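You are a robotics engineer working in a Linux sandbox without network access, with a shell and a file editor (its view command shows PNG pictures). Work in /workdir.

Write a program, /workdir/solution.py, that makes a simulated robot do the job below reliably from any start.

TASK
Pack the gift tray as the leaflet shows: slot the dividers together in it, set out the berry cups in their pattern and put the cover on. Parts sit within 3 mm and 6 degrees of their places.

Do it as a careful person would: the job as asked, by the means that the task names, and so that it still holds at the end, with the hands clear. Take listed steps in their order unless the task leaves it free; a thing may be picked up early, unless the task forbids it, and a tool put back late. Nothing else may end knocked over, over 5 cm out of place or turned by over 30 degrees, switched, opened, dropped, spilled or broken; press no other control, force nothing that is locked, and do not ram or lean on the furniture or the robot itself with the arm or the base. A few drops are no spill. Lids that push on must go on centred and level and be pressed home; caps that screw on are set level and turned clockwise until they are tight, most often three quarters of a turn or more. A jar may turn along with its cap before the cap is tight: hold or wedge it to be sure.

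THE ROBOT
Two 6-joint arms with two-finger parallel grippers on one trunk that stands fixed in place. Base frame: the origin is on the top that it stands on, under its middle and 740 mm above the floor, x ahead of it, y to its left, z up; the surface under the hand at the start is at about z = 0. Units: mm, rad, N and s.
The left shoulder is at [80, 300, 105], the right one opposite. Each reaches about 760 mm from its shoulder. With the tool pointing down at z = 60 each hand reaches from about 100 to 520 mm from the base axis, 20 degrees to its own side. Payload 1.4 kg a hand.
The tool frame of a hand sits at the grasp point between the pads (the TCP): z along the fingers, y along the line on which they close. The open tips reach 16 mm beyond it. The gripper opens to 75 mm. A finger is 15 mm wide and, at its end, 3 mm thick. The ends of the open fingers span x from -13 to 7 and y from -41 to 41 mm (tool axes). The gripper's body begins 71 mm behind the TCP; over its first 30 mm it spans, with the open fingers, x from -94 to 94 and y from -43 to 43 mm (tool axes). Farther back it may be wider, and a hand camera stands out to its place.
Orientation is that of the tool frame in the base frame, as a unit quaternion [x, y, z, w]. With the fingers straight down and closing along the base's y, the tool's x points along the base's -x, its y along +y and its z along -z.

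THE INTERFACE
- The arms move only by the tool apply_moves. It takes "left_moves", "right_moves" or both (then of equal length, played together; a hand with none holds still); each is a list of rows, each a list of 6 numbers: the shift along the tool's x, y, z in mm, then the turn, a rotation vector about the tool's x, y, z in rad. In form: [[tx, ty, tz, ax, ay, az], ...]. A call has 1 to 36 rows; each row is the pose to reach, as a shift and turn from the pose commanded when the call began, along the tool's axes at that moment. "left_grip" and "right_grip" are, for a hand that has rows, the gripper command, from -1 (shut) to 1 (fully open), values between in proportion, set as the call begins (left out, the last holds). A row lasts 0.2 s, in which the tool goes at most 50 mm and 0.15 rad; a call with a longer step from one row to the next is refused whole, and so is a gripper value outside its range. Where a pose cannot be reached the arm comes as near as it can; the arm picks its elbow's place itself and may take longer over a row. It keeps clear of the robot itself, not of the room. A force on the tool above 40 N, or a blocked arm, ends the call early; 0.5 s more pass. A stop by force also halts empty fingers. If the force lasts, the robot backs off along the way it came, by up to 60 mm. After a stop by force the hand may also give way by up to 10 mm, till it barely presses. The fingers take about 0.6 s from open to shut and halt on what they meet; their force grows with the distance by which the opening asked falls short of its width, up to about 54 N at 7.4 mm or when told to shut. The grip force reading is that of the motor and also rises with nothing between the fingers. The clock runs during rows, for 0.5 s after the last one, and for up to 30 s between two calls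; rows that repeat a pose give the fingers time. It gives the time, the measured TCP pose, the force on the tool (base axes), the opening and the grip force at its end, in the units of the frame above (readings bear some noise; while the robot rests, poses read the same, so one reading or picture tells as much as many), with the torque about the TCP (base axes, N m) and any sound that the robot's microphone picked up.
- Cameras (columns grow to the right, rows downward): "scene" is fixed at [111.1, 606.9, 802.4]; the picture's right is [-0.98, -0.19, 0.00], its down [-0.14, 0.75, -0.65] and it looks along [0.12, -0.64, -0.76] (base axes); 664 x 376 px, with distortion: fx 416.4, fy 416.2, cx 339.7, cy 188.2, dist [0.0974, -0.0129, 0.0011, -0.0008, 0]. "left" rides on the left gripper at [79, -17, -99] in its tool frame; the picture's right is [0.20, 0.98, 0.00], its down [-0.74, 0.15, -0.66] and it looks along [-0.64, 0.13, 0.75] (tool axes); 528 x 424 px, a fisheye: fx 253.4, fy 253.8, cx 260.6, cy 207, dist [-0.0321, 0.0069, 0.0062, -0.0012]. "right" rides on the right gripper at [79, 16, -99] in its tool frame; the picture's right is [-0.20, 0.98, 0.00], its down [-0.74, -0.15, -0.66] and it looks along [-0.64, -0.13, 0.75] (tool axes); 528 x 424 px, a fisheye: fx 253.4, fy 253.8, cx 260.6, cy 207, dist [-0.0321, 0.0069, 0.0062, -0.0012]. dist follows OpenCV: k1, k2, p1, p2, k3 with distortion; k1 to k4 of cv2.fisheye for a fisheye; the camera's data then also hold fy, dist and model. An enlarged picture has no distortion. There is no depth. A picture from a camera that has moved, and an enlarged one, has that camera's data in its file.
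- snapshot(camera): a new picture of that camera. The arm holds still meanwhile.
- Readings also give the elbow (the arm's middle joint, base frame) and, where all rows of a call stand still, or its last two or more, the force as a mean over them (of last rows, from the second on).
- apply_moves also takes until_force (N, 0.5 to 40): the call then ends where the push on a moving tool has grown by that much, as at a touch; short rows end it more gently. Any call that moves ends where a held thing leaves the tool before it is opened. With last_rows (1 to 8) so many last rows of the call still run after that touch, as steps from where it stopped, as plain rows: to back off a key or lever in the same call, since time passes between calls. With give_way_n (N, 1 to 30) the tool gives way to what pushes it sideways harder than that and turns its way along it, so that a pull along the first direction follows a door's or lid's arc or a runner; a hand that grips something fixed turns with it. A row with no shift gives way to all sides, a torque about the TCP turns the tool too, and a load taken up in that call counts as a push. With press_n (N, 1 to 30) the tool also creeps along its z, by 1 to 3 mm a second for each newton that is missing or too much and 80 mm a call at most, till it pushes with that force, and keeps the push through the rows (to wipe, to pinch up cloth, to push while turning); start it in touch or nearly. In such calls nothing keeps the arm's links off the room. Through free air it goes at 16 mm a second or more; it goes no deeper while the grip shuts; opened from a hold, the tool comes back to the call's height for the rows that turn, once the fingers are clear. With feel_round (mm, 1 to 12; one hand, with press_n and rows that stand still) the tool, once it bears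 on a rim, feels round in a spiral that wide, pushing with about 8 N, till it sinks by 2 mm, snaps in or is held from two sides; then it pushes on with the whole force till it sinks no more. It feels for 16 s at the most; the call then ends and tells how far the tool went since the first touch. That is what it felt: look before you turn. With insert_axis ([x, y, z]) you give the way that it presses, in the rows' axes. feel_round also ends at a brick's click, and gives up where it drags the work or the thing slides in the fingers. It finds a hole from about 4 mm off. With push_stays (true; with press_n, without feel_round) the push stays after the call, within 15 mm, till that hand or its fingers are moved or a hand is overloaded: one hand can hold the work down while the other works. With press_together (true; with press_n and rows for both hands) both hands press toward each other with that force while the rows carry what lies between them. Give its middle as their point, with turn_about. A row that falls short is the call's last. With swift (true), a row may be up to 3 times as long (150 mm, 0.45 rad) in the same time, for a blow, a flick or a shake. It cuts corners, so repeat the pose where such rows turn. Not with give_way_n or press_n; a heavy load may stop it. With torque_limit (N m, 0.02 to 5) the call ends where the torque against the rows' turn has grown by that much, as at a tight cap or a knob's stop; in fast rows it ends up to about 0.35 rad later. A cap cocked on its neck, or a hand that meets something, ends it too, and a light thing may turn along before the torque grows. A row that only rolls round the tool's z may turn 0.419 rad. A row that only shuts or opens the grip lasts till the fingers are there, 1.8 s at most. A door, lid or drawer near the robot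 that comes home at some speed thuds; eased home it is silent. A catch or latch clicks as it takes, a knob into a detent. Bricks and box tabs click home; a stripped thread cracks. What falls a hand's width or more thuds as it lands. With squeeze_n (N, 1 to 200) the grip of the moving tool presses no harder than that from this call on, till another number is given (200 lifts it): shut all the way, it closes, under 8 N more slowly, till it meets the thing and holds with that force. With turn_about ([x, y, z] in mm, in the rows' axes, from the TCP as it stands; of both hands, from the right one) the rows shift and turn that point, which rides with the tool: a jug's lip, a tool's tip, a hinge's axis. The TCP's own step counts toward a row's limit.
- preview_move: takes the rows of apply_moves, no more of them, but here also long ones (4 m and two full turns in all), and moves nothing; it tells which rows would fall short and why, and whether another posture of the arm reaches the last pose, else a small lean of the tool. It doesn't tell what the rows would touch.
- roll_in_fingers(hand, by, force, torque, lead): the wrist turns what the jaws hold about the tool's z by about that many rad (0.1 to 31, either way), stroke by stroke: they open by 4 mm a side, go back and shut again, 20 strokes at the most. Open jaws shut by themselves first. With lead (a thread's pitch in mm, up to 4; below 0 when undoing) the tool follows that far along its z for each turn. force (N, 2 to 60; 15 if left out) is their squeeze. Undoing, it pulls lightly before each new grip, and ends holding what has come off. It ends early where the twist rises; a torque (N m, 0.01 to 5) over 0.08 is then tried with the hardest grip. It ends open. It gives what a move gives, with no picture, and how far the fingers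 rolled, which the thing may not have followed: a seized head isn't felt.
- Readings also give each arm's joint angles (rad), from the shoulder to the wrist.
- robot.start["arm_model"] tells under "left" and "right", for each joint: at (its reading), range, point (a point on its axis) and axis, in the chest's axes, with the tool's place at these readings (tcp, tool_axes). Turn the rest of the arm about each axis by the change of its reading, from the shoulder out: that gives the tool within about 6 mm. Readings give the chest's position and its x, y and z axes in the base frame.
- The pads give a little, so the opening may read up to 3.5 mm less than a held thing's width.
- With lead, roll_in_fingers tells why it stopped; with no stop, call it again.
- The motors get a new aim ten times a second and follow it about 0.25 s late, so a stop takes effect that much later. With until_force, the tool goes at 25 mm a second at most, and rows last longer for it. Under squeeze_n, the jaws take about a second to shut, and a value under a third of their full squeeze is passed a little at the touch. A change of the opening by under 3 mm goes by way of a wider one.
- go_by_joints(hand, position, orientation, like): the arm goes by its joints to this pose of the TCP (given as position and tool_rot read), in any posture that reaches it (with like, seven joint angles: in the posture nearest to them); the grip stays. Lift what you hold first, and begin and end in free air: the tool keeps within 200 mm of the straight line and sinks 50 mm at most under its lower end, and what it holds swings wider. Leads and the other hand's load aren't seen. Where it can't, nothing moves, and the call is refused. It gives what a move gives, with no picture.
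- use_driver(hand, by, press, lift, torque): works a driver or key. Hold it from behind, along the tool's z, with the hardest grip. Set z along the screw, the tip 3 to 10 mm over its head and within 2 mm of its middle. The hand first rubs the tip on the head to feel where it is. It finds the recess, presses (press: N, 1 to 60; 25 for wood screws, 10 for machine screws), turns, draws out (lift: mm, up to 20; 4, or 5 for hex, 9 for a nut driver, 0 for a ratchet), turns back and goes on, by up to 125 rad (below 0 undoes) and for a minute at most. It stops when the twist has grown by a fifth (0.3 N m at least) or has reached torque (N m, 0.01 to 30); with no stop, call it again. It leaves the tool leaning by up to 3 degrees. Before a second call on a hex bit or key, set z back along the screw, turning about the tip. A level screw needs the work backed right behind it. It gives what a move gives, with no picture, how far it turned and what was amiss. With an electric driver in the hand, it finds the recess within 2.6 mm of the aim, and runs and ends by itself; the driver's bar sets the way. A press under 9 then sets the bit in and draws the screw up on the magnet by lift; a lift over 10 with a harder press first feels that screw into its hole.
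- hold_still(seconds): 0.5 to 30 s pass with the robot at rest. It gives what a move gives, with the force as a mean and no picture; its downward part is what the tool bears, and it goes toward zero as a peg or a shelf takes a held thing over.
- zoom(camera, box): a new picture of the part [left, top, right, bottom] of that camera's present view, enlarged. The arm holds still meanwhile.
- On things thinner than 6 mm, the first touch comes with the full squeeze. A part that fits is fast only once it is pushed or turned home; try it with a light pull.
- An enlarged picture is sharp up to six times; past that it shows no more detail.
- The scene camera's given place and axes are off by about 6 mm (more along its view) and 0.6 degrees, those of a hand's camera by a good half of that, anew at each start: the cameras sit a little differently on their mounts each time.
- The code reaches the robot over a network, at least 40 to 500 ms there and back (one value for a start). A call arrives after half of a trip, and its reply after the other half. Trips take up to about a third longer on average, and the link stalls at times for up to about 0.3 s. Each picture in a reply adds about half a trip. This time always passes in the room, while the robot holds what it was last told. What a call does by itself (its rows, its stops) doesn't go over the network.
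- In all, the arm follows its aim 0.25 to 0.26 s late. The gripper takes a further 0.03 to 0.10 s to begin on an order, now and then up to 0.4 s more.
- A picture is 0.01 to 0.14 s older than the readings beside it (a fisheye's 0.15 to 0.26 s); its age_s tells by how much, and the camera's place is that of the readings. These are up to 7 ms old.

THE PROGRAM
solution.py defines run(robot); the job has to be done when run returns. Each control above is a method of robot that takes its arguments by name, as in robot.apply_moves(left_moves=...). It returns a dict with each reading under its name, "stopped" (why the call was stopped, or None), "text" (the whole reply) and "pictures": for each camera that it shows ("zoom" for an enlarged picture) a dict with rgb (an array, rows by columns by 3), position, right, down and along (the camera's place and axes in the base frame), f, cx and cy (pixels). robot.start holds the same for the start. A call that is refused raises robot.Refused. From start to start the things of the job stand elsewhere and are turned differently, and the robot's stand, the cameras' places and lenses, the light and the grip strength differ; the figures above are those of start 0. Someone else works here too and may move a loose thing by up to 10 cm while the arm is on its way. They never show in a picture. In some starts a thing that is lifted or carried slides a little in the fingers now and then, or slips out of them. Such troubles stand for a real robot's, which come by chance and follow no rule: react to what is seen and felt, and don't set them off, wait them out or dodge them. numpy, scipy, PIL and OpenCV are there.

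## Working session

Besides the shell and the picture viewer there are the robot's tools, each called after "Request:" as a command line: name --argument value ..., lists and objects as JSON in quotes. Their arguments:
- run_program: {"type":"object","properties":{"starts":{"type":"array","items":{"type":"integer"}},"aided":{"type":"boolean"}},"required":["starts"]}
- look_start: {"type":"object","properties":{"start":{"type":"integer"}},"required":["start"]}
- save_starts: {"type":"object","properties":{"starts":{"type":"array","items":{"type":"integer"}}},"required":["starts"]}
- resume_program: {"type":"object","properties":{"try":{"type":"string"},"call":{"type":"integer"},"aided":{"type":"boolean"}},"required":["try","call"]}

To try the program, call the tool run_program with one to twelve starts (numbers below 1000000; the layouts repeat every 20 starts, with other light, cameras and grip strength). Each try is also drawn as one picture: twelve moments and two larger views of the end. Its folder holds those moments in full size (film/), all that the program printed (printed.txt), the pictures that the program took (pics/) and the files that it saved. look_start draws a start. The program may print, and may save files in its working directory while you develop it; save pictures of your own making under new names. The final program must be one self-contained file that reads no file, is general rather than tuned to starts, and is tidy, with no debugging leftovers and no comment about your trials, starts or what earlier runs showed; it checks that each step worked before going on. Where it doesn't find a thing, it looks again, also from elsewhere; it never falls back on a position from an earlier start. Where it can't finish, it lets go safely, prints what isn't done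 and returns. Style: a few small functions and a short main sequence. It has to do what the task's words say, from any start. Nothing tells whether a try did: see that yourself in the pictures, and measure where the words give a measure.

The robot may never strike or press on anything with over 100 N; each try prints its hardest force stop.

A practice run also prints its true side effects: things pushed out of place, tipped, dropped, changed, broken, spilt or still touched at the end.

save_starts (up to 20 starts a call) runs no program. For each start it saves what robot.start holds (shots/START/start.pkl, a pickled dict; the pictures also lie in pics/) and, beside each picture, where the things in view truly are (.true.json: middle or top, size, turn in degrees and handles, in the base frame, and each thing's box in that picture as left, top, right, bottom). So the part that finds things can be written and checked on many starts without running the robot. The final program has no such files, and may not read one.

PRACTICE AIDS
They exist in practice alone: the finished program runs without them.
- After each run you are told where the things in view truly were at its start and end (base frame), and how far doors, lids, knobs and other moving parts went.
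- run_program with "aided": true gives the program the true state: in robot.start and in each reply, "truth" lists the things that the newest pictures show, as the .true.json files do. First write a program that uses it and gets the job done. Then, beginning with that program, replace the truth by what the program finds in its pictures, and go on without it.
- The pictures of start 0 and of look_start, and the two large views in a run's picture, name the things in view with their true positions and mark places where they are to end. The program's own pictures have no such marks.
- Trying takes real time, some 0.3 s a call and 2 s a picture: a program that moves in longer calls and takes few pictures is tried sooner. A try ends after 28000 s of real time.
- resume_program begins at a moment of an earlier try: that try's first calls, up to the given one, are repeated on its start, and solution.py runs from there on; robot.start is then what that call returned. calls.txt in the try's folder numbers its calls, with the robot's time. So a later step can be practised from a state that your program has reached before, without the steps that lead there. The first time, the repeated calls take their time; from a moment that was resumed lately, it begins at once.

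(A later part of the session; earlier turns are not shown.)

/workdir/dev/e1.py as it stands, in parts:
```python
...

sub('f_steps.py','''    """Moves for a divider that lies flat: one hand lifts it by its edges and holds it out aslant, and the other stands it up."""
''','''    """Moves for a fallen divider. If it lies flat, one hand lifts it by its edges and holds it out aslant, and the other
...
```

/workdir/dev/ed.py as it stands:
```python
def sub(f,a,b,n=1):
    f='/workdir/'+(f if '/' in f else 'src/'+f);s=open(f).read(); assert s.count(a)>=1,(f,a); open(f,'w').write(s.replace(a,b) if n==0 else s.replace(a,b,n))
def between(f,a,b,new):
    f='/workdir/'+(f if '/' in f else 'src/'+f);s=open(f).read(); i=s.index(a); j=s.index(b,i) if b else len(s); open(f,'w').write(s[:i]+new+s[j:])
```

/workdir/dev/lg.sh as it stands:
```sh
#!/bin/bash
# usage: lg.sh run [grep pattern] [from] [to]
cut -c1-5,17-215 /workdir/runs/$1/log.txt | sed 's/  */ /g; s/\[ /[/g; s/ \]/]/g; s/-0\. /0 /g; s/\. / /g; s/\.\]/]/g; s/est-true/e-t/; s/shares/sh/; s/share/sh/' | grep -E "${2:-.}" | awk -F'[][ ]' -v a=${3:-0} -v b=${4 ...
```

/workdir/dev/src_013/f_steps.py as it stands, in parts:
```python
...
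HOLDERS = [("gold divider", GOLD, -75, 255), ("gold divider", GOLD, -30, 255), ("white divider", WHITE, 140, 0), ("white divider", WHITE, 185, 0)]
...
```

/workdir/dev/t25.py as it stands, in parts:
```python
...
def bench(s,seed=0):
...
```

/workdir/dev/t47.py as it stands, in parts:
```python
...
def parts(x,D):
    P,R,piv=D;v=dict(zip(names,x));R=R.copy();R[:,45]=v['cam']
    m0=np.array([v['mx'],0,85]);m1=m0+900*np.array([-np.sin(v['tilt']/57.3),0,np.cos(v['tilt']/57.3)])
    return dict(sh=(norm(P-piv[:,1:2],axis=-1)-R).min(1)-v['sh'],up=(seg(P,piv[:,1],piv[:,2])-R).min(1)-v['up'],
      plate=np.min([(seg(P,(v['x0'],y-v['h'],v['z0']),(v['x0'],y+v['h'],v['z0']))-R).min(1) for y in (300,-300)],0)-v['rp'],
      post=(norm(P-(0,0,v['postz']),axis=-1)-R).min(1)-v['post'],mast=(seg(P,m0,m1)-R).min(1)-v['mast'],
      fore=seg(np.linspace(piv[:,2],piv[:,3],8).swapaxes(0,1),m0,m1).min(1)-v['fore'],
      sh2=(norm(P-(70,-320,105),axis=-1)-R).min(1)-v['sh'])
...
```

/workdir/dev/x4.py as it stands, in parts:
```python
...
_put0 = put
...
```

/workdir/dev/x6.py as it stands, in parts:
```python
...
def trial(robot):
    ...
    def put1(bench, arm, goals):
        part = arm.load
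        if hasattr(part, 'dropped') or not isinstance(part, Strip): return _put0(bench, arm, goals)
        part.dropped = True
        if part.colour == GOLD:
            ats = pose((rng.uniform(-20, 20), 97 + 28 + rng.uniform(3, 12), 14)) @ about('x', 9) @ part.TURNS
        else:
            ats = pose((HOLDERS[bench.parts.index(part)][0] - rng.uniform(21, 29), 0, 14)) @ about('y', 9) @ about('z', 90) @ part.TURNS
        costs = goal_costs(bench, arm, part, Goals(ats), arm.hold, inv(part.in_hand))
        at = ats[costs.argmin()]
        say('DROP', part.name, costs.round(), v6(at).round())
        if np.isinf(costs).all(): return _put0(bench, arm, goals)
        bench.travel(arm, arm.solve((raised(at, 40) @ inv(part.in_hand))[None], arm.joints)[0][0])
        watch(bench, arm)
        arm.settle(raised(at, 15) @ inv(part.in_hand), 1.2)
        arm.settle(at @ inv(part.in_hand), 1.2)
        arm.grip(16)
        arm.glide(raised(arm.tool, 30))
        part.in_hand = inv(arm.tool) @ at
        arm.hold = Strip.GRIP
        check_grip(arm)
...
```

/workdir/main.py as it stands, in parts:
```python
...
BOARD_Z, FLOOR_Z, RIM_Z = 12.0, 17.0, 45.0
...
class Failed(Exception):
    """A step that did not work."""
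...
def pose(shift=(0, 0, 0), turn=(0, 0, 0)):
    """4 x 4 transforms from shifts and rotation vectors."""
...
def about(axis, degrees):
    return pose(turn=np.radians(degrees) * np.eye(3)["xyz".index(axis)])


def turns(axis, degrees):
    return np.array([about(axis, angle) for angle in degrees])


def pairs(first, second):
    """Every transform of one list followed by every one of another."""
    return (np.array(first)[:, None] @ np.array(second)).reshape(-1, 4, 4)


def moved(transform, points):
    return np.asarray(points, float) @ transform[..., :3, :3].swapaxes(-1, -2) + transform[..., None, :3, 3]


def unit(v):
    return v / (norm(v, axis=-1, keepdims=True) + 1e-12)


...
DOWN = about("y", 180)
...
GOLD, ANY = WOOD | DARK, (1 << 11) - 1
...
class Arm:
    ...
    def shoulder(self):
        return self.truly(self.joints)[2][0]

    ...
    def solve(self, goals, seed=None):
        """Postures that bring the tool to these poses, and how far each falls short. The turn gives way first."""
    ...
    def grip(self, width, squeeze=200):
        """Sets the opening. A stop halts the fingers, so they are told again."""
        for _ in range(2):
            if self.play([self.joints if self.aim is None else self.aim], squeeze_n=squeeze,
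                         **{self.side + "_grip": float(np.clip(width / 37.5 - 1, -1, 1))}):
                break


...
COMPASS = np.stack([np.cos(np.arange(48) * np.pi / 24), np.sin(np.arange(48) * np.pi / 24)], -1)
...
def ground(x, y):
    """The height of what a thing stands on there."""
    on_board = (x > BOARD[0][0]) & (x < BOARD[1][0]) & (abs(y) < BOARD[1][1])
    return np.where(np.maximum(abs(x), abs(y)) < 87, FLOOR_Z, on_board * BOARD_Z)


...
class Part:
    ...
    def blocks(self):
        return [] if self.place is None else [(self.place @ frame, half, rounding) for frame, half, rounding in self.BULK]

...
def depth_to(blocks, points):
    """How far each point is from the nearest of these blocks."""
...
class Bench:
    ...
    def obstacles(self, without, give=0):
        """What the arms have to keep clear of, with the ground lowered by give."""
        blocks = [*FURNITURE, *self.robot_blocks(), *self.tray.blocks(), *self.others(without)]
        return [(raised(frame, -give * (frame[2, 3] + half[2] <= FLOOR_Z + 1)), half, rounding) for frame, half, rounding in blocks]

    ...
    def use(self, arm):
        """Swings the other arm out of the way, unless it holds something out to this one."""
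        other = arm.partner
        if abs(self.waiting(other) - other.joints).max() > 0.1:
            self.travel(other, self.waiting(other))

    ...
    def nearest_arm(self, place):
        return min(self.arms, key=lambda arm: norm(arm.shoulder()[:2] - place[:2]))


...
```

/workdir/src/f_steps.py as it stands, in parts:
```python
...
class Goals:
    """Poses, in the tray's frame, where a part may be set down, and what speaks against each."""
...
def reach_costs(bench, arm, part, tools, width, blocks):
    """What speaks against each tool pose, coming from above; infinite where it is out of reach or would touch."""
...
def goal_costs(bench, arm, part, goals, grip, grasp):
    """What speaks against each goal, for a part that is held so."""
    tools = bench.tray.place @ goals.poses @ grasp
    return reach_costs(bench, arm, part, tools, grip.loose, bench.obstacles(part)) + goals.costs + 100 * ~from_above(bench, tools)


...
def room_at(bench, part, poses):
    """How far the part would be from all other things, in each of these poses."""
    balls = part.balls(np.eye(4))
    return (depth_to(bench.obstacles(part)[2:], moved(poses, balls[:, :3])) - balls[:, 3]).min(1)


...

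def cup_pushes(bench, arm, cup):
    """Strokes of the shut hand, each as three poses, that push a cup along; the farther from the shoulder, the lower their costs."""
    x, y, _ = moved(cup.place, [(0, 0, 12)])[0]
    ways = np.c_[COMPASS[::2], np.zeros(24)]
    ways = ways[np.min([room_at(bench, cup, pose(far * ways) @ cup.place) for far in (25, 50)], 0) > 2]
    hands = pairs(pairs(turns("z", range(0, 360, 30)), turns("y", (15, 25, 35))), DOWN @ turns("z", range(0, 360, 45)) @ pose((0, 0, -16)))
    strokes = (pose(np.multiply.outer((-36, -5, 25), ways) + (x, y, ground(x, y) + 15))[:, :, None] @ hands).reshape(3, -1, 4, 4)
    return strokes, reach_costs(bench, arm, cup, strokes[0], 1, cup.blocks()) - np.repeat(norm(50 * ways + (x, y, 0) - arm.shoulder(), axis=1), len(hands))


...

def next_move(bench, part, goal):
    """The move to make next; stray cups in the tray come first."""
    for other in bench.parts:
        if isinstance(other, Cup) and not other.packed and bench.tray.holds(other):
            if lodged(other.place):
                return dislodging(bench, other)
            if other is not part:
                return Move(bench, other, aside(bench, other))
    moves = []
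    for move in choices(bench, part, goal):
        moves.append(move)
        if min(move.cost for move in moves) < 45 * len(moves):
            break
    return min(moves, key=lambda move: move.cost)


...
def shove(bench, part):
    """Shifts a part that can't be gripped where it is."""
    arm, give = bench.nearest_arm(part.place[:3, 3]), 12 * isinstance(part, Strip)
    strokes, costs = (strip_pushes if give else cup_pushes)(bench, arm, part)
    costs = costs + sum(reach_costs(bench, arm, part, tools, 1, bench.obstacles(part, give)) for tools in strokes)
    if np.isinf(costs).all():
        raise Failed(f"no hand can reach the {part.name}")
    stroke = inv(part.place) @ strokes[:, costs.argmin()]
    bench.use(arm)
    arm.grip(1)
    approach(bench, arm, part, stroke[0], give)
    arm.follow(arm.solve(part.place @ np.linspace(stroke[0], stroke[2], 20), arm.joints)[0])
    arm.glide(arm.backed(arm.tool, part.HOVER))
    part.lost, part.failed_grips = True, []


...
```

Request:
run_program --starts '[3000,3003,3006,3007]' --aided true

```text
start 3000: the program ran to its end; ended at 694 s after 236 calls; force stops 0; side effects: none; picture: runs/032_start3000/film.png
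truly, at the start (base frame, mm): divider strip middle [215.0, 235.0, 26.0], turned -90.0 degrees; divider strip middle [260.0, 235.0, 26.0], turned -90.0 degrees; divider strip middle [430.0, -20.0, 26.0], turned -90.0 degrees; divider strip middle [475.0, -20.0, 26.0], turned -90.0 degrees; berry cup middle [355.0, -273.0, 37.0], turned -34.0 degrees; berry cup middle [420.0, -167.0, 37.0], turned -131.0 degrees; berry cup middle [156.0, -227.0, 25.0], turned -162.0 degrees; berry cup middle [201.0, -410.0, 25.0], turned -115.0 degrees; berry cup middle [491.0, -286.0, 37.0], turned -167.0 degrees; berry cup middle [138.0, -69.0, 25.0], turned -30.0 degrees; berry cup middle [310.0, -185.0, 37.0], turned 172.0 degrees; berry cup middle [377.0, -408.0, 25.0], turned -124.0 degrees; berry cup middle [430.0, -262.0, 37.0], turned 99.0 degrees; gift cover middle [400.0, 235.0, 56.0], turned -90.0 degrees; gift tray parts board middle [340.0, -20.0, 12.0], turned -90.0 degrees; gift tray middle [290.0, -20.0, 29.0], turned -90.0 degrees
truly, at the end (base frame, mm): divider strip middle [298.0, 98.0, 15.0], turned 0.0 degrees; divider strip middle [291.0, 98.0, 13.0], turned 0.0 degrees; divider strip middle [430.0, -20.0, 26.0], turned -90.0 degrees; divider strip middle [475.0, -20.0, 26.0], turned -90.0 degrees; berry cup middle [355.0, -273.0, 37.0], turned -34.0 degrees; berry cup middle [420.0, -167.0, 37.0], turned -131.0 degrees; berry cup middle [156.0, -227.0, 25.0], turned -162.0 degrees; berry cup middle [201.0, -410.0, 25.0], turned -115.0 degrees; berry cup middle [491.0, -286.0, 37.0], turned -167.0 degrees; berry cup middle [138.0, -69.0, 25.0], turned -30.0 degrees; berry cup middle [310.0, -185.0, 37.0], turned 172.0 degrees; berry cup middle [377.0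, -408.0, 25.0], turned -124.0 degrees; berry cup middle [430.0, -262.0, 37.0], turned 99.0 degrees; gift cover middle [305.0, 478.0, 44.0], turned 0.0 degrees; truffle middle [200.0, 683.0, 8.0], turned 36.0 degrees; truffle middle [300.0, 688.0, 8.0], turned 126.0 degrees
Not done: gold dividers, white dividers (the gold divider is not in its place).

start 3003: the program ran to its end; ended at 932 s after 374 calls; force stops 0; side effects: none; picture: runs/032_start3003/film.png
truly, at the start (base frame, mm): divider strip middle [215.0, 35.0, 26.0], turned -90.0 degrees; divider strip middle [260.0, 35.0, 26.0], turned -90.0 degrees; divider strip middle [430.0, -220.0, 26.0], turned -90.0 degrees; divider strip middle [475.0, -220.0, 26.0], turned -90.0 degrees; berry cup middle [305.0, -513.0, 37.0], turned -11.0 degrees; berry cup middle [479.0, -398.0, 37.0], turned -110.0 degrees; berry cup middle [337.0, -581.0, 37.0], turned 120.0 degrees; berry cup middle [145.0, -512.0, 25.0], turned -71.0 degrees; berry cup middle [130.0, -181.0, 25.0], turned -157.0 degrees; berry cup middle [186.0, -608.0, 25.0], turned -57.0 degrees; berry cup middle [456.0, -643.0, 19.0], turned 138.0 degrees; berry cup middle [313.0, -420.0, 37.0], turned -134.0 degrees; berry cup middle [229.0, -503.0, 37.0], turned 24.0 degrees; gift cover middle [382.0, 131.0, 56.0], turned -3.0 degrees; truffle middle [300.0, 488.0, 8.0], turned 126.0 degrees; truffle middle [200.0, 483.0, 8.0], turned 36.0 degrees
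truly, at the end (base frame, mm): divider strip middle [315.0, -84.0, 13.0], turned -180.0 degrees; divider strip middle [304.0, -85.0, 15.0], turned -180.0 degrees; divider strip middle [430.0, -220.0, 26.0], turned -90.0 degrees; divider strip middle [475.0, -220.0, 26.0], turned -90.0 degrees; berry cup middle [305.0, -513.0, 37.0], turned -11.0 degrees; berry cup middle [479.0, -398.0, 37.0], turned -110.0 degrees; berry cup middle [337.0, -581.0, 37.0], turned 120.0 degrees; berry cup middle [145.0, -512.0, 25.0], turned -71.0 degrees; berry cup middle [126.0, 6.0, 25.0], turned 158.0 degrees; berry cup middle [186.0, -608.0, 25.0], turned -57.0 degrees; berry cup middle [456.0, -643.0, 19.0], turned 138.0 degrees; berry cup middle [313.0, -420.0, 37.0], turned -134.0 degrees; berry cup middle [229.0, -503.0, 37.0], turned 24.0 degrees; gift cover middle [382.0, 131.0, 56.0], turned -3.0 degrees; truffle middle [300.0, 488.0, 8.0], turned 126.0 degrees; gift tray middle [290.0, -220.0, 29.0], turned -90.0 degrees
Not done: gold dividers, white dividers (the gold divider is not in its place).

start 3006: the program ran to its end; ended at 621 s after 317 calls; force stops 0; side effects: none; picture: runs/032_start3006/film.png
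truly, at the start (base frame, mm): divider strip middle [215.0, 335.0, 26.0], turned -90.0 degrees; divider strip middle [260.0, 335.0, 26.0], turned -90.0 degrees; divider strip middle [430.0, 80.0, 26.0], turned -90.0 degrees; divider strip middle [475.0, 80.0, 26.0], turned -90.0 degrees; berry cup middle [456.0, -81.0, 37.0], turned -71.0 degrees; berry cup middle [295.0, -152.0, 37.0], turned -127.0 degrees; berry cup middle [182.0, -147.0, 37.0], turned 111.0 degrees; berry cup middle [256.0, -329.0, 25.0], turned 36.0 degrees; berry cup middle [121.0, 165.0, 25.0], turned 50.0 degrees; berry cup middle [155.0, -82.0, 25.0], turned 18.0 degrees; berry cup middle [401.0, -206.0, 37.0], turned -151.0 degrees; berry cup middle [194.0, -239.0, 37.0], turned -138.0 degrees; berry cup middle [492.0, -189.0, 37.0], turned 75.0 degrees; gift cover middle [387.0, 390.0, 56.0], turned -105.0 degrees; gift tray parts board middle [340.0, 80.0, 12.0], turned -90.0 degrees; gift tray middle [290.0, 80.0, 29.0], turned -90.0 degrees
truly, at the end (base frame, mm): divider strip middle [320.0, 80.0, 31.0], turned -90.0 degrees; divider strip middle [263.0, 80.0, 31.0], turned -90.0 degrees; divider strip middle [291.0, 108.0, 31.0], turned 0.0 degrees; divider strip middle [291.0, 52.0, 31.0], turned 0.0 degrees; berry cup middle [456.0, -81.0, 37.0], turned -71.0 degrees; berry cup middle [295.0, -152.0, 37.0], turned -127.0 degrees; berry cup middle [182.0, -147.0, 37.0], turned 111.0 degrees; berry cup middle [256.0, -329.0, 25.0], turned 36.0 degrees; berry cup middle [121.0, 165.0, 25.0], turned 50.0 degrees; berry cup middle [155.0, -82.0, 25.0], turned 18.0 degrees; berry cup middle [401.0, -206.0, 37.0], turned -151.0 degrees; berry cup middle [194.0, -239.0, 37.0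], turned -138.0 degrees; berry cup middle [492.0, -189.0, 37.0], turned 75.0 degrees; gift cover middle [387.0, 390.0, 56.0], turned -105.0 degrees; gift tray middle [291.0, 80.0, 29.0], turned -90.0 degrees; gift tray parts board middle [340.0, 80.0, 12.0], turned -90.0 degrees

start 3007: the program ran to its end; ended at 550 s after 203 calls; force stops 0; side effects: none; picture: runs/032_start3007/film.png
truly, at the start (base frame, mm): divider strip middle [215.0, 435.0, 26.0], turned -90.0 degrees; divider strip middle [260.0, 435.0, 26.0], turned -90.0 degrees; divider strip middle [430.0, 180.0, 26.0], turned -90.0 degrees; divider strip middle [475.0, 180.0, 26.0], turned -90.0 degrees; berry cup middle [132.0, -30.0, 25.0], turned 77.0 degrees; berry cup middle [415.0, -224.0, 25.0], turned 102.0 degrees; berry cup middle [363.0, -53.0, 37.0], turned 165.0 degrees; berry cup middle [452.0, -133.0, 37.0], turned -150.0 degrees; berry cup middle [144.0, 213.0, 25.0], turned -85.0 degrees; berry cup middle [269.0, -119.0, 37.0], turned 57.0 degrees; berry cup middle [289.0, -30.0, 37.0], turned 101.0 degrees; berry cup middle [203.0, -136.0, 37.0], turned 8.0 degrees; berry cup middle [307.0, -228.0, 25.0], turned 124.0 degrees; gift cover middle [456.0, 516.0, 53.0], turned 80.0 degrees; gift tray parts board middle [340.0, 180.0, 12.0], turned -90.0 degrees; gift tray middle [290.0, 180.0, 29.0], turned -90.0 degrees
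truly, at the end (base frame, mm): divider strip middle [293.0, 309.0, 15.0], turned -179.0 degrees; divider strip middle [299.0, 294.0, 13.0], turned -180.0 degrees; divider strip middle [430.0, 180.0, 26.0], turned -90.0 degrees; divider strip middle [475.0, 180.0, 26.0], turned -90.0 degrees; berry cup middle [132.0, -30.0, 25.0], turned 77.0 degrees; berry cup middle [415.0, -224.0, 25.0], turned 102.0 degrees; berry cup middle [363.0, -53.0, 37.0], turned 165.0 degrees; berry cup middle [452.0, -133.0, 37.0], turned -150.0 degrees; berry cup middle [144.0, 213.0, 25.0], turned -85.0 degrees; berry cup middle [269.0, -119.0, 37.0], turned 57.0 degrees; berry cup middle [289.0, -30.0, 37.0], turned 101.0 degrees; berry cup middle [203.0, -136.0, 37.0], turned 8.0 degrees; berry cup middle [307.0, -228.0, 25.0], turned 124.0 degrees; gift cover middle [456.0, 517.0, 53.0], turned 79.0 degrees; gift tray middle [290.0, 180.0, 29.0], turned -90.0 degrees; gift tray parts board middle [340.0, 180.0, 12.0], turned -90.0 degrees
Not done: gold dividers, white dividers (the gold divider is not in its place).
```

```bash
cd /workdir/dev; for s in 3000 3003 3007; do echo == $s; ./lg.sh 032_start$s 'FIND|PICK|DROP|SHOVE|!!' | cut -c1-120 | awk 'NR<=13'; done; echo == 3006;  ./lg.sh 032_start3006 'FIND|DROP|SHOVE|!!' | cut -c1-120
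```

```text
== 3000
[28 PICK gold divider [-30 255 12 0 0 90] 2 goals cost 17 left tilt 11
[39 DROP gold divider [4 inf] [0 133 14 9 0 0]
[54 FIND gold divider ok lean 90 [1.1 131.5 12.8 -0.5 126.8 -127.7] e-t [0.12 0.51 -0.15] tilt 90 yaw 0.0
[54 PICK cover [108 257 13 0 0 -0] 56 goals cost 167 left tilt 15
[81 SHOVE gold divider [1 132 13 0 127 -128]
[97 FIND gold divider ok lean 90 [1 131.3 13 -0.4 126.9 -127.5] e-t [0.1 0.27 0.02] tilt 90 yaw 0.0
[97 PICK gold divider [1 131 13 0 127 -127] 2 goals cost inf left tilt 90
[103 FIND gold divider ok lean 90 [1.1 131.3 12.9 -0.4 127.1 -127.4] e-t [0.13 0.33 -0.03] tilt 90 yaw 0.0
[103 PICK gold divider [-75 255 12 0 0 90] 2 goals cost 17 left tilt 11
[113 DROP gold divider [4 inf] [8 131 14 9 0 0]
[126 FIND gold divider ok lean 91 [8 128.8 12.1 91 -0.7 1.8] e-t [0.23 -0.18 -3.2] tilt 90 yaw 0.0
[126 SHOVE gold divider [8 129 12 91 -1 2]
[145 FIND gold divider lost lean 92 [8 131 14.4 91.6 0.6 0.4] e-t [0.11 -1.01 -0.96] tilt 90 yaw 0.0
== 3003
[28 PICK gold divider [-75 255 12 0 0 90] 2 goals cost 16 right tilt 0
[39 DROP gold divider [3 inf] [-6 134 14 9 0 0]
[56 FIND gold divider ok lean 89 [-7 132.1 12.9 -0.1 -126.4 127.9] e-t [-0.05 0.12 0.11] tilt 90 yaw 180.0
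[56 PICK gold divider [-7 132 13 0 -126 128] 2 goals cost inf left tilt 89
[62 FIND gold divider ok lean 88 [-7.1 131.9 13.2 0 -125.5 128.8] e-t [-0.12 -0.09 0.57] tilt 90 yaw 180.0
[62 PICK gold divider [-30 255 12 0 0 90] 2 goals cost 20 right tilt 11
[72 DROP gold divider [3 inf] [-16 130 14 9 0 0]
[87 FIND gold divider ok lean 6 [-113 86.1 11.9 3.9 4.8 90.1] e-t [-94.61 -27.81 10.82] tilt 90 yaw -180.0
[87 PICK gold divider [-113 86 12 4 5 90] 2 goals cost 17 right tilt 6
[104 FIND gold divider ok lean 13 [-119.1 84.8 -15.4 9.9 9.8 89.6] e-t [-99.08 -29.19 -16.73] tilt 90 yaw -180.0
[104 PICK dark cup [-161 38 0 0 0 -0] 168 goals cost 165 right tilt 0
[127 PICK gold divider [-119 85 -15 10 10 90] 2 goals cost inf left tilt 25
[133 FIND gold divider ok lean 1 [-113.5 85 -16.3 0.9 0.8 90] e-t [-96.28 -29.05 -17.28] tilt 90 yaw -180.0
== 3007
[28 PICK gold divider [-30 255 12 0 0 90] 2 goals cost 16 left tilt 0
[41 DROP gold divider [3 inf] [10 128 14 9 0 0]
[56 FIND gold divider ok lean 87 [8.9 126.4 13.2 86.9 0.2 0.1] e-t [-0.1 -0.58 0.95] tilt 90 yaw -180.0
[56 PICK gold divider [9 126 13 87 0 0] 2 goals cost inf left tilt 87
[62 FIND gold divider ok lean 87 [8.7 126.5 13.2 87.3 0 0.2] e-t [-0.29 -0.51 0.87] tilt 90 yaw -180.0
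[62 PICK gold divider [-75 255 12 0 0 90] 2 goals cost 16 left tilt 0
[72 DROP gold divider [3 inf] [3 136 14 9 0 0]
[89 FIND gold divider ok lean 84 [3.6 136.6 15 84.2 0.4 0.6] e-t [0.73 -0.28 1.46] tilt 90 yaw -179.0
[89 PICK gold divider [4 137 15 84 0 1] 2 goals cost inf left tilt 85
[95 FIND gold divider ok lean 84 [3.5 136.6 14.9 84.4 0.4 0.5] e-t [0.61 -0.29 1.23] tilt 90 yaw -179.0
[95 PICK gold divider [3 137 15 84 0 1] 2 goals cost inf left tilt 85
[101 FIND gold divider ok lean 84 [3.5 136.6 14.8 83.5 0.4 0.6] e-t [0.68 -0.28 1.43] tilt 90 yaw -179.0
[101 SHOVE gold divider [4 137 15 84 0 1]
== 3006
[39 DROP gold divider [3 inf] [-16 130 14 9 0 0]
[52 FIND gold divider ok lean 90 [-16.3 132.5 13 -0.3 -127.3 -127.3] e-t [-0.29 -0.49 0.02] tilt 90 yaw 180.0
[130 DROP gold divider [3 inf] [-12 134 14 9 0 0]
[146 FIND gold divider ok lean 89 [-12 133.1 13.1 89.5 -0.4 -0.6] e-t [-0.14 0.11 0.17] tilt 90 yaw -1.0
[190 FIND gold divider ok lean 90 [14.9 -137 12.5 89.8 -0.2 -0.3] e-t [-0.19 0.03 -0.49] tilt 90 yaw 0.0
[268 DROP white divider [inf inf] [112 0 14 7 7 90]
[296 DROP white divider [inf inf] [157 0 14 7 7 90]
```

```bash
cd /workdir/dev; python - <<'E'
from ed import *
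between('f_steps.py','def cup_pushes(','def next_move(','''def strokes(start, ways, distances, hands):
    """For each of these distances, the tool poses with the shut hand's tips that far along each way."""
    return (pose(start + np.multiply.outer(distances, ways))[:, :, None] @ hands @ pose((0, 0, -16))).reshape(len(distances), -1, 4, 4)


def cup_pushes(bench, arm, cup):
    """Strokes that push a cup along; the farther from the shoulder, the lower their costs."""
    x, y, _ = moved(cup.place, [(0, 0, 12)])[0]
    ways = np.c_[COMPASS[::2], np.zeros(24)]
    ways = ways[np.min([room_at(bench, cup, pose(far * ways) @ cup.place) for far in (25, 50)], 0) > 2]
    hands = pairs(pairs(turns("z", range(0, 360, 30)), turns("y", (15, 25, 35))), DOWN @ turns("z", range(0, 360, 45)))
    tools = strokes((x, y, ground(x, y) + 15), ways, (-36, -5, 25), hands)
    return tools, reach_costs(bench, arm, cup, tools[0], 1, cup.blocks()) - np.repeat(norm(50 * ways + (x, y, 0) - arm.shoulder(), axis=1), len(hands))


def strip_pushes(bench, strip):
    """Strokes that push a fallen divider lengthwise; the more room on the mat ahead of it, the lower their costs."""
    x, y, _ = moved(strip.place, [(0, 0, 14)])[0]
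    ways = np.outer((1, -1), unit(strip.place[:3, 0] * (1, 1, 0)))
    hands = pose(turn=(0, 0, np.arctan2(ways[0, 1], ways[0, 0]))) @ pairs(turns("z", range(0, 360, 90)), DOWN @ turns("y", (-15, 0, 15)))
    ahead = (x, y, 20) + 150 * ways
    costs = 100 * (ground(*ahead.T[:2]) != BOARD_Z) - np.minimum(depth_to(bench.obstacles(strip)[2:], ahead), 60)
    return strokes((x, y, ground(x, y) - 3), ways, (-102, -50, 0), hands), np.repeat(costs, len(hands))


''')
between('f_steps.py','    strokes, costs = (strip_pushes','    bench.use(arm)\n    arm.grip(1)','''    tools, costs = strip_pushes(bench, part) if give else cup_pushes(bench, arm, part)
    costs = costs + sum(reach_costs(bench, arm, part, stage, 1, bench.obstacles(part, give)) for stage in tools)
    if np.isinf(costs).all():
        raise Failed(f"no hand can reach the {part.name}")
    stroke = inv(part.place) @ tools[:, costs.argmin()]
''')
sub('dev/x6.py',"        part.dropped = True\n","        part.dropped = True\n        if part.colour == GOLD and hasattr(bench, 'gold'): return _put0(bench, arm, goals)\n        bench.gold = 1\n")
sub('dev/x6.py',"@ about('y', 9) @","@ about('y', 5) @")
sub('dev/x6.py',"costs = goal_costs(bench, arm, part, Goals(ats), arm.hold, inv(part.in_hand))","costs = arm.solve(ats @ inv(part.in_hand))[1]")
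sub('dev/x6.py',"rng.uniform(3, 12)","rng.uniform(1, 6)")
E
python mk.py; cat > t90.py <<'E'
from t25 import *
def tell(b,S,tag):
    arm=b.nearest_arm(S.place[:3,3]);st,costs=strip_pushes(b,S)
    costs=costs+sum(reach_costs(b,arm,S,t,1,b.obstacles(S,12)) for t in st);k=costs.argmin()
    print(tag,'%.0f'%costs.min(),np.round((st[2,k]-st[0,k])[:2,3]),end=' | ')
for s in (0,3,6,7,8):
  b=bench(s)
  for k in (2,3):
    S=b.parts[k];hx,hy=HOLDERS[k]
    for ang in (46,60):
      for y in (0,-85):
        low=hx-(10+12/np.tan(np.radians(90-ang)))
        S.place=pose((low,y,12.7))@about('y',ang)@about('z',90)@S.FLIP;tell(b,S,f'{k}/{ang}/{y}')
    S.place=pose((0,28.5*(2*k-5),17))
  S=b.parts[0]
  for y in (112,-112):
    S.place=pose((0,y+14,13))@about('x',90);tell(b,S,f'wall{y}')
  print()
E
python t90.py;  python mk.py dev x4.py x5.py x6.py
```

```text
2/46/0 inf [  0. 102.] | 2/46/-85 17 [  -0. -102.] | 2/60/0 6 [  0. 102.] | 2/60/-85 12 [  -0. -102.] | 3/46/0 inf [  0. 102.] | 3/46/-85 1 [  -0. -102.] | 3/60/0 7 [  0. 102.] | 3/60/-85 6 [   0. -102.] | wall112 -30 [102.   0.] | wall-112 -10 [102.   0.] | 
2/46/0 inf [  0. 102.] | 2/46/-85 -47 [  -0. -102.] | 2/60/0 -43 [  0. 102.] | 2/60/-85 -47 [  -0. -102.] | 3/46/0 inf [  0. 102.] | 3/46/-85 -25 [  -0. -102.] | 3/60/0 -44 [  0. 102.] | 3/60/-85 -29 [   0. -102.] | wall112 -30 [102.   0.] | wall-112 -30 [102.   0.] | 
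2/46/0 inf [  0. 102.] | 2/46/-85 14 [  0. 102.] | 2/60/0 -38 [  0. 102.] | 2/60/-85 6 [  0. 102.] | 3/46/0 inf [  0. 102.] | 3/46/-85 inf [  0. 102.] | 3/60/0 -23 [  0. 102.] | 3/60/-85 inf [  0. 102.] | wall112 -30 [102.   0.] | wall-112 -21 [102.   0.] | 
2/46/0 inf [  0. 102.] | 2/46/-85 -23 [  -0. -102.] | 2/60/0 -43 [  -0. -102.] | 2/60/-85 -17 [  -0. -102.] | 3/46/0 inf [  0. 102.] | 3/46/-85 -44 [  -0. -102.] | 3/60/0 -44 [   0. -102.] | 3/60/-85 -44 [   0. -102.] | wall112 -24 [102.   0.] | wall-112 -30 [102.   0.] | 
2/46/0 inf [  0. 102.] | 2/46/-85 -21 [  -0. -102.] | 2/60/0 -35 [  0. 102.] | 2/60/-85 -19 [  -0. -102.] | 3/46/0 inf [  0. 102.] | 3/46/-85 -45 [  -0. -102.] | 3/60/0 -42 [  0. 102.] | 3/60/-85 -43 [   0. -102.] | wall112 97 [-102.    0.] | wall-112 -4 [102.   0.] | 
```

```bash
cd /workdir/dev; python - <<'E'
from ed import *
sub('f_steps.py','''    x, y, _ = moved(strip.place, [(0, 0, 14)])[0]
    ways = np.outer''','''    x, y, _ = moved(strip.place, [(0, 0, 14 - 12 * strip.place[2, 2])])[0]
    ways = np.outer''')
sub('f_steps.py','Strokes that push a fallen divider lengthwise; the more','Strokes that push a fallen divider lengthwise, low on its end; the more')
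E
python mk.py; python t90.py | cut -c1-230;  python mk.py dev x4.py x5.py x6.py
```

```text
2/46/0 7 [  0. 102.] | 2/46/-85 13 [  -0. -102.] | 2/60/0 2 [  0. 102.] | 2/60/-85 8 [  -0. -102.] | 3/46/0 8 [  0. 102.] | 3/46/-85 6 [  -0. -102.] | 3/60/0 4 [  0. 102.] | 3/60/-85 7 [  0. 102.] | wall112 -30 [102.   0.] | wall-
2/46/0 -42 [  0. 102.] | 2/46/-85 -47 [  -0. -102.] | 2/60/0 -44 [  0. 102.] | 2/60/-85 -48 [  -0. -102.] | 3/46/0 -43 [  0. 102.] | 3/46/-85 -29 [  -0. -102.] | 3/60/0 -46 [  0. 102.] | 3/60/-85 -31 [   0. -102.] | wall112 -30 [1
2/46/0 -37 [  0. 102.] | 2/46/-85 7 [  0. 102.] | 2/60/0 -40 [  0. 102.] | 2/60/-85 1 [  0. 102.] | 3/46/0 -23 [  0. 102.] | 3/46/-85 inf [  0. 102.] | 3/60/0 -29 [  0. 102.] | 3/60/-85 inf [  0. 102.] | wall112 -30 [102.   0.] | 
2/46/0 -42 [  -0. -102.] | 2/46/-85 -17 [  -0. -102.] | 2/60/0 -44 [  -0. -102.] | 2/60/-85 -12 [  -0. -102.] | 3/46/0 -43 [  -0. -102.] | 3/46/-85 -44 [  -0. -102.] | 3/60/0 -46 [   0. -102.] | 3/60/-85 -44 [   0. -102.] | wall11
2/46/0 -35 [  0. 102.] | 2/46/-85 -19 [  -0. -102.] | 2/60/0 -35 [  0. 102.] | 2/60/-85 -18 [  -0. -102.] | 3/46/0 -41 [  0. 102.] | 3/46/-85 -43 [  -0. -102.] | 3/60/0 -44 [  0. 102.] | 3/60/-85 -39 [   0. -102.] | wall112 97 [-1
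```

Request:
run_program --starts '[3000,3003,3007,3011]' --aided true

```text
start 3000: the program ran to its end; ended at 1346 s after 567 calls; force stops 0; side effects: none; picture: runs/033_start3000/film.png
truly, at the start (base frame, mm): divider strip middle [215.0, 235.0, 26.0], turned -90.0 degrees; divider strip middle [260.0, 235.0, 26.0], turned -90.0 degrees; divider strip middle [430.0, -20.0, 26.0], turned -90.0 degrees; divider strip middle [475.0, -20.0, 26.0], turned -90.0 degrees; berry cup middle [355.0, -273.0, 37.0], turned -34.0 degrees; berry cup middle [420.0, -167.0, 37.0], turned -131.0 degrees; berry cup middle [156.0, -227.0, 25.0], turned -162.0 degrees; berry cup middle [201.0, -410.0, 25.0], turned -115.0 degrees; berry cup middle [491.0, -286.0, 37.0], turned -167.0 degrees; berry cup middle [138.0, -69.0, 25.0], turned -30.0 degrees; berry cup middle [310.0, -185.0, 37.0], turned 172.0 degrees; berry cup middle [377.0, -408.0, 25.0], turned -124.0 degrees; berry cup middle [430.0, -262.0, 37.0], turned 99.0 degrees; gift cover middle [400.0, 235.0, 56.0], turned -90.0 degrees; gift tray parts board middle [340.0, -20.0, 12.0], turned -90.0 degrees; gift tray middle [290.0, -20.0, 29.0], turned -90.0 degrees
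truly, at the end (base frame, mm): divider strip middle [261.0, -20.0, 31.0], turned -90.0 degrees; divider strip middle [318.0, -20.0, 31.0], turned 90.0 degrees; divider strip middle [290.0, 9.0, 31.0], turned -180.0 degrees; divider strip middle [290.0, -48.0, 31.0], turned 0.0 degrees; berry cup middle [355.0, -273.0, 37.0], turned -34.0 degrees; berry cup middle [420.0, -167.0, 37.0], turned -131.0 degrees; berry cup middle [156.0, -227.0, 25.0], turned -162.0 degrees; berry cup middle [201.0, -410.0, 25.0], turned -115.0 degrees; berry cup middle [491.0, -286.0, 37.0], turned -167.0 degrees; berry cup middle [138.0, -69.0, 25.0], turned -30.0 degrees; berry cup middle [310.0, -185.0, 37.0], turned 172.0 degrees; berry cup middle [377.0, -408.0, 25.0], turned -124.0 degrees; berry cup middle [430.0, -262.0, 37.0], turned 99.0 degrees; gift cover middle [306.0, 477.0, 44.0], turned 0.0 degrees

start 3003: the program ran to its end; ended at 1113 s after 479 calls; force stops 0; side effects: none; picture: runs/033_start3003/film.png
truly, at the start (base frame, mm): divider strip middle [215.0, 35.0, 26.0], turned -90.0 degrees; divider strip middle [260.0, 35.0, 26.0], turned -90.0 degrees; divider strip middle [430.0, -220.0, 26.0], turned -90.0 degrees; divider strip middle [475.0, -220.0, 26.0], turned -90.0 degrees; berry cup middle [305.0, -513.0, 37.0], turned -11.0 degrees; berry cup middle [479.0, -398.0, 37.0], turned -110.0 degrees; berry cup middle [337.0, -581.0, 37.0], turned 120.0 degrees; berry cup middle [145.0, -512.0, 25.0], turned -71.0 degrees; berry cup middle [130.0, -181.0, 25.0], turned -157.0 degrees; berry cup middle [186.0, -608.0, 25.0], turned -57.0 degrees; berry cup middle [456.0, -643.0, 19.0], turned 138.0 degrees; berry cup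 middle [313.0, -420.0, 37.0], turned -134.0 degrees; berry cup middle [229.0, -503.0, 37.0], turned 24.0 degrees; gift cover middle [382.0, 131.0, 56.0], turned -3.0 degrees; truffle middle [300.0, 488.0, 8.0], turned 126.0 degrees; truffle middle [200.0, 483.0, 8.0], turned 36.0 degrees
truly, at the end (base frame, mm): divider strip middle [260.0, -231.0, 31.0], turned -88.0 degrees; divider strip middle [317.0, -228.0, 31.0], turned -88.0 degrees; divider strip middle [287.0, -201.0, 31.0], turned -178.0 degrees; divider strip middle [290.0, -258.0, 31.0], turned -178.0 degrees; berry cup middle [305.0, -513.0, 37.0], turned -11.0 degrees; berry cup middle [479.0, -398.0, 37.0], turned -110.0 degrees; berry cup middle [337.0, -581.0, 37.0], turned 120.0 degrees; berry cup middle [145.0, -512.0, 25.0], turned -71.0 degrees; berry cup middle [130.0, -181.0, 25.0], turned -157.0 degrees; berry cup middle [186.0, -608.0, 25.0], turned -57.0 degrees; berry cup middle [456.0, -643.0, 19.0], turned 138.0 degrees; berry cup middle [313.0, -420.0, 37.0], turned -134.0 degrees; berry cup middle [229.0, -503.0, 37.0], turned 24.0 degrees; gift cover middle [382.0, 131.0, 56.0], turned -3.0 degrees; truffle middle [300.0, 488.0, 8.0], turned 126.0 degrees; gift tray middle [288.0, -229.0, 29.0], turned -88.0 degrees

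start 3007: the program ran to its end; ended at 731 s after 346 calls; force stops 0; side effects: none; picture: runs/033_start3007/film.png
truly, at the start (base frame, mm): divider strip middle [215.0, 435.0, 26.0], turned -90.0 degrees; divider strip middle [260.0, 435.0, 26.0], turned -90.0 degrees; divider strip middle [430.0, 180.0, 26.0], turned -90.0 degrees; divider strip middle [475.0, 180.0, 26.0], turned -90.0 degrees; berry cup middle [132.0, -30.0, 25.0], turned 77.0 degrees; berry cup middle [415.0, -224.0, 25.0], turned 102.0 degrees; berry cup middle [363.0, -53.0, 37.0], turned 165.0 degrees; berry cup middle [452.0, -133.0, 37.0], turned -150.0 degrees; berry cup middle [144.0, 213.0, 25.0], turned -85.0 degrees; berry cup middle [269.0, -119.0, 37.0], turned 57.0 degrees; berry cup middle [289.0, -30.0, 37.0], turned 101.0 degrees; berry cup middle [203.0, -136.0, 37.0], turned 8.0 degrees; berry cup middle [307.0, -228.0, 25.0], turned 124.0 degrees; gift cover middle [456.0, 516.0, 53.0], turned 80.0 degrees; gift tray parts board middle [340.0, 180.0, 12.0], turned -90.0 degrees; gift tray middle [290.0, 180.0, 29.0], turned -90.0 degrees
truly, at the end (base frame, mm): divider strip middle [318.0, 163.0, 31.0], turned 88.0 degrees; divider strip middle [307.0, -180.0, 26.0], turned -179.0 degrees; divider strip middle [430.0, 180.0, 26.0], turned -90.0 degrees; divider strip middle [475.0, 180.0, 26.0], turned -90.0 degrees; berry cup middle [132.0, -30.0, 25.0], turned 77.0 degrees; berry cup middle [415.0, -224.0, 25.0], turned 102.0 degrees; berry cup middle [363.0, -53.0, 37.0], turned 165.0 degrees; berry cup middle [452.0, -133.0, 37.0], turned -150.0 degrees; berry cup middle [144.0, 213.0, 25.0], turned -85.0 degrees; berry cup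 middle [269.0, -119.0, 37.0], turned 57.0 degrees; berry cup middle [289.0, -30.0, 37.0], turned 101.0 degrees; berry cup middle [203.0, -136.0, 37.0], turned 8.0 degrees; berry cup middle [307.0, -228.0, 25.0], turned 124.0 degrees; gift cover middle [456.0, 516.0, 53.0], turned 79.0 degrees; gift tray middle [289.0, 163.0, 29.0], turned -92.0 degrees; gift tray parts board middle [340.0, 180.0, 12.0], turned -90.0 degrees
Not done: gold dividers, white dividers (the gold divider is not in its place).

start 3011: the program ran to its end; ended at 636 s after 204 calls; force stops 0; side effects: none; picture: runs/033_start3011/film.png
truly, at the start (base frame, mm): divider strip middle [215.0, 435.0, 26.0], turned -90.0 degrees; divider strip middle [260.0, 435.0, 26.0], turned -90.0 degrees; divider strip middle [430.0, 180.0, 26.0], turned -90.0 degrees; divider strip middle [475.0, 180.0, 26.0], turned -90.0 degrees; berry cup middle [113.0, 18.0, 19.0], turned 94.0 degrees; berry cup middle [469.0, 4.0, 37.0], turned 40.0 degrees; berry cup middle [237.0, 43.0, 37.0], turned 73.0 degrees; berry cup middle [316.0, -109.0, 37.0], turned -84.0 degrees; berry cup middle [131.0, -142.0, 25.0], turned -83.0 degrees; berry cup middle [472.0, -95.0, 37.0], turned 137.0 degrees; berry cup middle [412.0, -181.0, 37.0], turned -55.0 degrees; berry cup middle [326.0, -2.0, 37.0], turned -95.0 degrees; berry cup middle [326.0, -229.0, 25.0], turned -113.0 degrees; gift cover middle [380.0, 469.0, 56.0], turned -85.0 degrees; gift tray parts board middle [340.0, 180.0, 12.0], turned -90.0 degrees; gift tray middle [290.0, 180.0, 29.0], turned -90.0 degrees
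truly, at the end (base frame, mm): divider strip middle [141.0, 292.0, 10.0], turned -179.0 degrees; divider strip middle [319.0, 180.0, 31.0], turned 90.0 degrees; divider strip middle [430.0, 180.0, 26.0], turned -90.0 degrees; divider strip middle [475.0, 180.0, 26.0], turned -90.0 degrees; berry cup middle [113.0, 18.0, 19.0], turned 94.0 degrees; berry cup middle [469.0, 4.0, 37.0], turned 40.0 degrees; berry cup middle [237.0, 43.0, 37.0], turned 73.0 degrees; berry cup middle [316.0, -109.0, 37.0], turned -84.0 degrees; berry cup middle [131.0, -142.0, 25.0], turned -83.0 degrees; berry cup middle [472.0, -95.0, 37.0], turned 137.0 degrees; berry cup middle [412.0, -181.0, 37.0], turned -55.0 degrees; berry cup middle [326.0, -2.0, 37.0], turned -95.0 degrees; berry cup middle [326.0, -229.0, 25.0], turned -113.0 degrees; gift cover middle [215.0, 677.0, 44.0], turned 0.0 degrees; gift tray middle [290.0, 180.0, 29.0], turned -90.0 degrees; gift tray parts board middle [340.0, 180.0, 12.0], turned -90.0 degrees
Not done: gold dividers, white dividers (the gold divider is not in its place).
```

```bash
cd /workdir/dev; for s in 3007 3011; do echo == $s; ./lg.sh 033_start$s 'FIND|PICK|DROP|SHOVE|FAILED|!!' | cut -c1-125 | awk 'NR<=26'; done; for s in 3000 3003; do echo == $s;  ./lg.sh 033_start$s 'FIND|DROP|SHOVE|!!' | cut -c1-75; done
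```

```text
== 3007
[28 PICK gold divider [-30 255 12 0 0 90] 2 goals cost 16 left tilt 0
[40 DROP gold divider [0 51] [10 126 14 9 0 0]
[54 FIND gold divider ok lean 80 [8.4 125 12.9 80 0 0.1] e-t [0.38 0.17 2.28] tilt 90 yaw -180.0
[54 PICK gold divider [8 125 13 80 0 0] 20 goals cost 107 left OTHERGRIP tilt 10
[66 FAILED the fingers have missed the gold divider
[72 FIND gold divider ok lean 86 [11.2 117.2 12.3 85.6 -1.7 -1.3] e-t [-0.23 1.27 0.38] tilt 90 yaw 178.0
[72 SHOVE gold divider [11 117 12 86 -2 -1]
[89 FIND gold divider ok lean 84 [37.3 115.8 13.2 -2.5 -119 132.5] e-t [-0.3 -0.07 1.74] tilt 90 yaw 177.0
[89 PICK gold divider [37 116 13 -2 -119 133] 20 goals cost 117 left OTHERGRIP tilt 6
[102 FAILED the fingers have missed the gold divider
[108 FIND gold divider ok lean 89 [36.8 115.1 12.5 89.2 -2 -1.3] e-t [-0.72 1.12 -0.27] tilt 90 yaw 178.0
[108 PICK gold divider [37 115 13 89 -2 -1] 2 goals cost inf left tilt 89
[108 FAILED no hand can reach the gold divider
[114 FIND gold divider ok lean 89 [36.9 114.3 12.8 -2.3 -125.4 127.3] e-t [-0.62 0.27 0.02] tilt 90 yaw 178.0
[114 PICK gold divider [-75 255 12 0 0 90] 2 goals cost 16 left tilt 0
[139 PICK gold divider [37 114 13 -2 -125 127] 20 goals cost 162 left OTHERGRIP tilt 15
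[151 FAILED the hand does not get to the gold divider
[151 PICK gold divider [37 114 13 89 -2 -1] 20 goals cost 178 left OTHERGRIP tilt 15
[163 FAILED the hand does not get to the gold divider
[163 SHOVE gold divider [36 114 13 89 -2 -1]
[179 FIND gold divider ok lean 89 [-44.4 116.8 12.7 -1.8 -125.3 127.8] e-t [-0.74 -0.19 -0.06] tilt 90 yaw 178.0
[179 PICK gold divider [-44 117 13 -2 -125 128] 20 goals cost 160 left OTHERGRIP tilt 1
[194 PICK gold divider [-58 -177 98 46 0 -0] 52 goals cost 73 right tilt 46
[227 FIND gold divider ok lean 1 [16.9 -360.4 13.2 -0.8 -0.2 0.7] e-t [-0.16 -0.17 1.15] tilt 0 yaw -179.0
[227 PICK gold divider [17 -360 13 -1 0 1] 2 goals cost 20 right tilt 22
[232 FAILED something has been moved
== 3011
[28 PICK gold divider [-75 255 12 0 0 90] 2 goals cost 16 left tilt 0
[39 DROP gold divider [0 49] [-12 130 14 9 0 0]
[54 FIND gold divider ok lean 90 [-10.1 127.4 13.2 89.9 0 -0.2] e-t [-0.11 -0.62 0.21] tilt 90 yaw 180.0
[54 PICK cover [88 287 13 0 0 5] 56 goals cost 169 left tilt 15
[80 SHOVE gold divider [-10 127 13 90 0 -0]
[96 FIND gold divider ok lean 89 [-79.6 127.4 13.2 89.5 -0.1 -0] e-t [-0.6 -0.56 0.31] tilt 90 yaw 180.0
[96 PICK gold divider [-80 127 13 89 0 -0] 2 goals cost inf left tilt 90
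[96 FAILED no hand can reach the gold divider
[102 FIND gold divider ok lean 90 [-79.6 127.4 12.9 89.8 -0.2 0.1] e-t [-0.6 -0.57 -0.03] tilt 90 yaw 180.0
[102 PICK gold divider [-30 255 12 0 0 90] 2 goals cost 16 left tilt 0
[125 PICK gold divider [-80 127 13 90 0 0] 2 goals cost inf left tilt 90
[125 FAILED no hand can reach the gold divider
[131 FIND gold divider ok lean 90 [-79.8 127.8 13.1 90.1 -0.2 0.1] e-t [-0.82 -0.19 0.05] tilt 90 yaw 180.0
[131 PICK gold divider [-80 128 13 90 0 0] 2 goals cost inf left tilt 90
[131 FAILED no hand can reach the gold divider
[137 FIND gold divider ok lean 90 [-79.8 127.4 13 89.8 -0.2 0.2] e-t [-0.78 -0.57 0.11] tilt 90 yaw 180.0
[137 SHOVE gold divider [-80 127 13 90 0 0]
[155 FIND gold divider ok lean 90 [-150 125.4 9.6 89.9 -3.8 5.2] e-t [-0.73 -0.56 -0.4] tilt 90 yaw -179.0
[155 PICK gold divider [-150 125 10 90 -4 5] 2 goals cost inf left tilt 92
[155 FAILED no hand can reach the gold divider
[161 FIND gold divider ok lean 90 [-149.9 125.6 9.5 89.5 -4.1 5.2] e-t [-0.7 -0.4 -0.39] tilt 90 yaw -179.0
[161 PICK gold divider [-150 126 10 90 -4 5] 2 goals cost inf left tilt 92
[161 FAILED no hand can reach the gold divider
[167 FIND gold divider ok lean 89 [-149.9 125.6 10 89.4 -3.8 4.9] e-t [-0.7 -0.39 0.17] tilt 90 yaw -179.0
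[167 SHOVE gold divider [-150 126 10 89 -4 5]
[167 FAILED no hand can reach the gold divider
== 3000
[39 DROP gold divider [0 18] [0 129 14 9 0 0]
[53 FIND gold divider ok lean 89 [1.8 126.5 12.9 89.2 0.1 -0.3] e-t [-0.22 
[81 SHOVE gold divider [2 127 13 89 0 -0]
[98 FIND gold divider ok lean 89 [87.4 125.2 13.1 -0.1 -126.5 127.7] e-t [0
[208 DROP white divider [0 15] [113 0 14 4 4 90]
[221 FIND white divider ok lean 53 [114.2 0.3 13.6 40.9 41.5 82.6] e-t [0.3
[227 FIND white divider ok lean 53 [114.2 0.3 13.6 41.2 41.6 82.7] e-t [0.3
[238 DROP white divider [0 18] [161 0 14 4 4 90]
[252 FIND white divider ok lean 49 [161.3 0.2 13.7 38.4 38.8 83.6] e-t [0.8
[258 FIND white divider ok lean 49 [161.3 0.1 13.4 38.6 38.6 83.8] e-t [0.9
[264 FIND white divider ok lean 53 [114.1 0.3 13.5 41.2 41.4 82.7] e-t [0.3
[264 SHOVE white divider [114 0 14 41 41 83]
[281 FIND white divider ok lean 89 [101 66.2 13.1 64.8 73.5 75] e-t [-0.08 
[375 FIND white divider ok lean 51 [160.7 0.3 13.5 39.7 39.7 83.4] e-t [0.5
[398 FIND white divider ok lean 55 [159.4 0.4 13.6 42.9 43 82.3] e-t [0.92 
[398 SHOVE white divider [159 0 14 43 43 82]
[415 FIND white divider ok lean 64 [149.4 79.9 13.7 47.7 53.5 85.4] e-t [0.
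[435 FIND white divider ok lean 62 [149.2 79.3 13.2 45.6 53.2 88] e-t [0.48
[454 FIND white divider ok lean 63 [149.6 79.8 13.2 46.7 52.9 86.4] e-t [1.
[454 SHOVE white divider [150 80 13 47 53 86]
[472 FIND white divider ok lean 64 [153.2 28.9 13.1 48.9 51.9 82.7] e-t [0.
[490 FIND white divider ok lean 64 [153.9 28.7 13.2 48.4 52.3 83.7] e-t [0.
== 3003
[39 DROP gold divider [0 15] [-6 130 14 9 0 0]
[52 FIND gold divider ok lean 90 [-5.8 128 12.9 90.2 0.1 -0] e-t [0.2 0 -0.
[58 FIND gold divider ok lean 89 [-6 127.6 14.2 89.3 0.1 -0] e-t [0.02 -0.3
[84 FIND gold divider ok lean 89 [-6.1 127.5 14.1 88.7 -0.1 -0] e-t [-0.06 
[90 FIND gold divider ok lean 87 [-6 127.6 14.1 87.4 0.1 -0] e-t [0.04 -0.3
[113 FIND gold divider ok lean 89 [-6 129.6 13.6 -0.3 -125.8 128.3] e-t [-0
[206 DROP white divider [0 0] [118 0 14 4 4 90]
[225 FIND white divider ok lean 52 [114.7 0.2 13.3 39.9 40.5 83] e-t [0.68 
[231 FIND white divider ok lean 51 [114.7 0.1 13.3 39.8 40.4 83] e-t [0.63 
[245 DROP white divider [0 0] [163 0 14 4 4 90]
[260 FIND white divider ok lean 51 [160 -0.3 13.4 39.9 40.4 83.1] e-t [0.91
[266 FIND white divider ok lean 51 [160 -0.3 13.3 39.8 40.4 83.1] e-t [0.91
[272 FIND white divider ok lean 52 [114.8 0.1 13.4 40.1 40.6 83] e-t [0.76 
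[272 SHOVE white divider [115 0 13 40 41 83]
[288 FIND white divider ok lean 91 [105.6 38.9 13.5 62.9 79.6 78] e-t [0.22
[305 FIND white divider ok lean 91 [105.4 38.6 13.9 63.1 79.7 78.4] e-t [0 
[382 FIND white divider ok lean 63 [153.9 29.8 13.2 48 50.5 82] e-t [0.36 0
```

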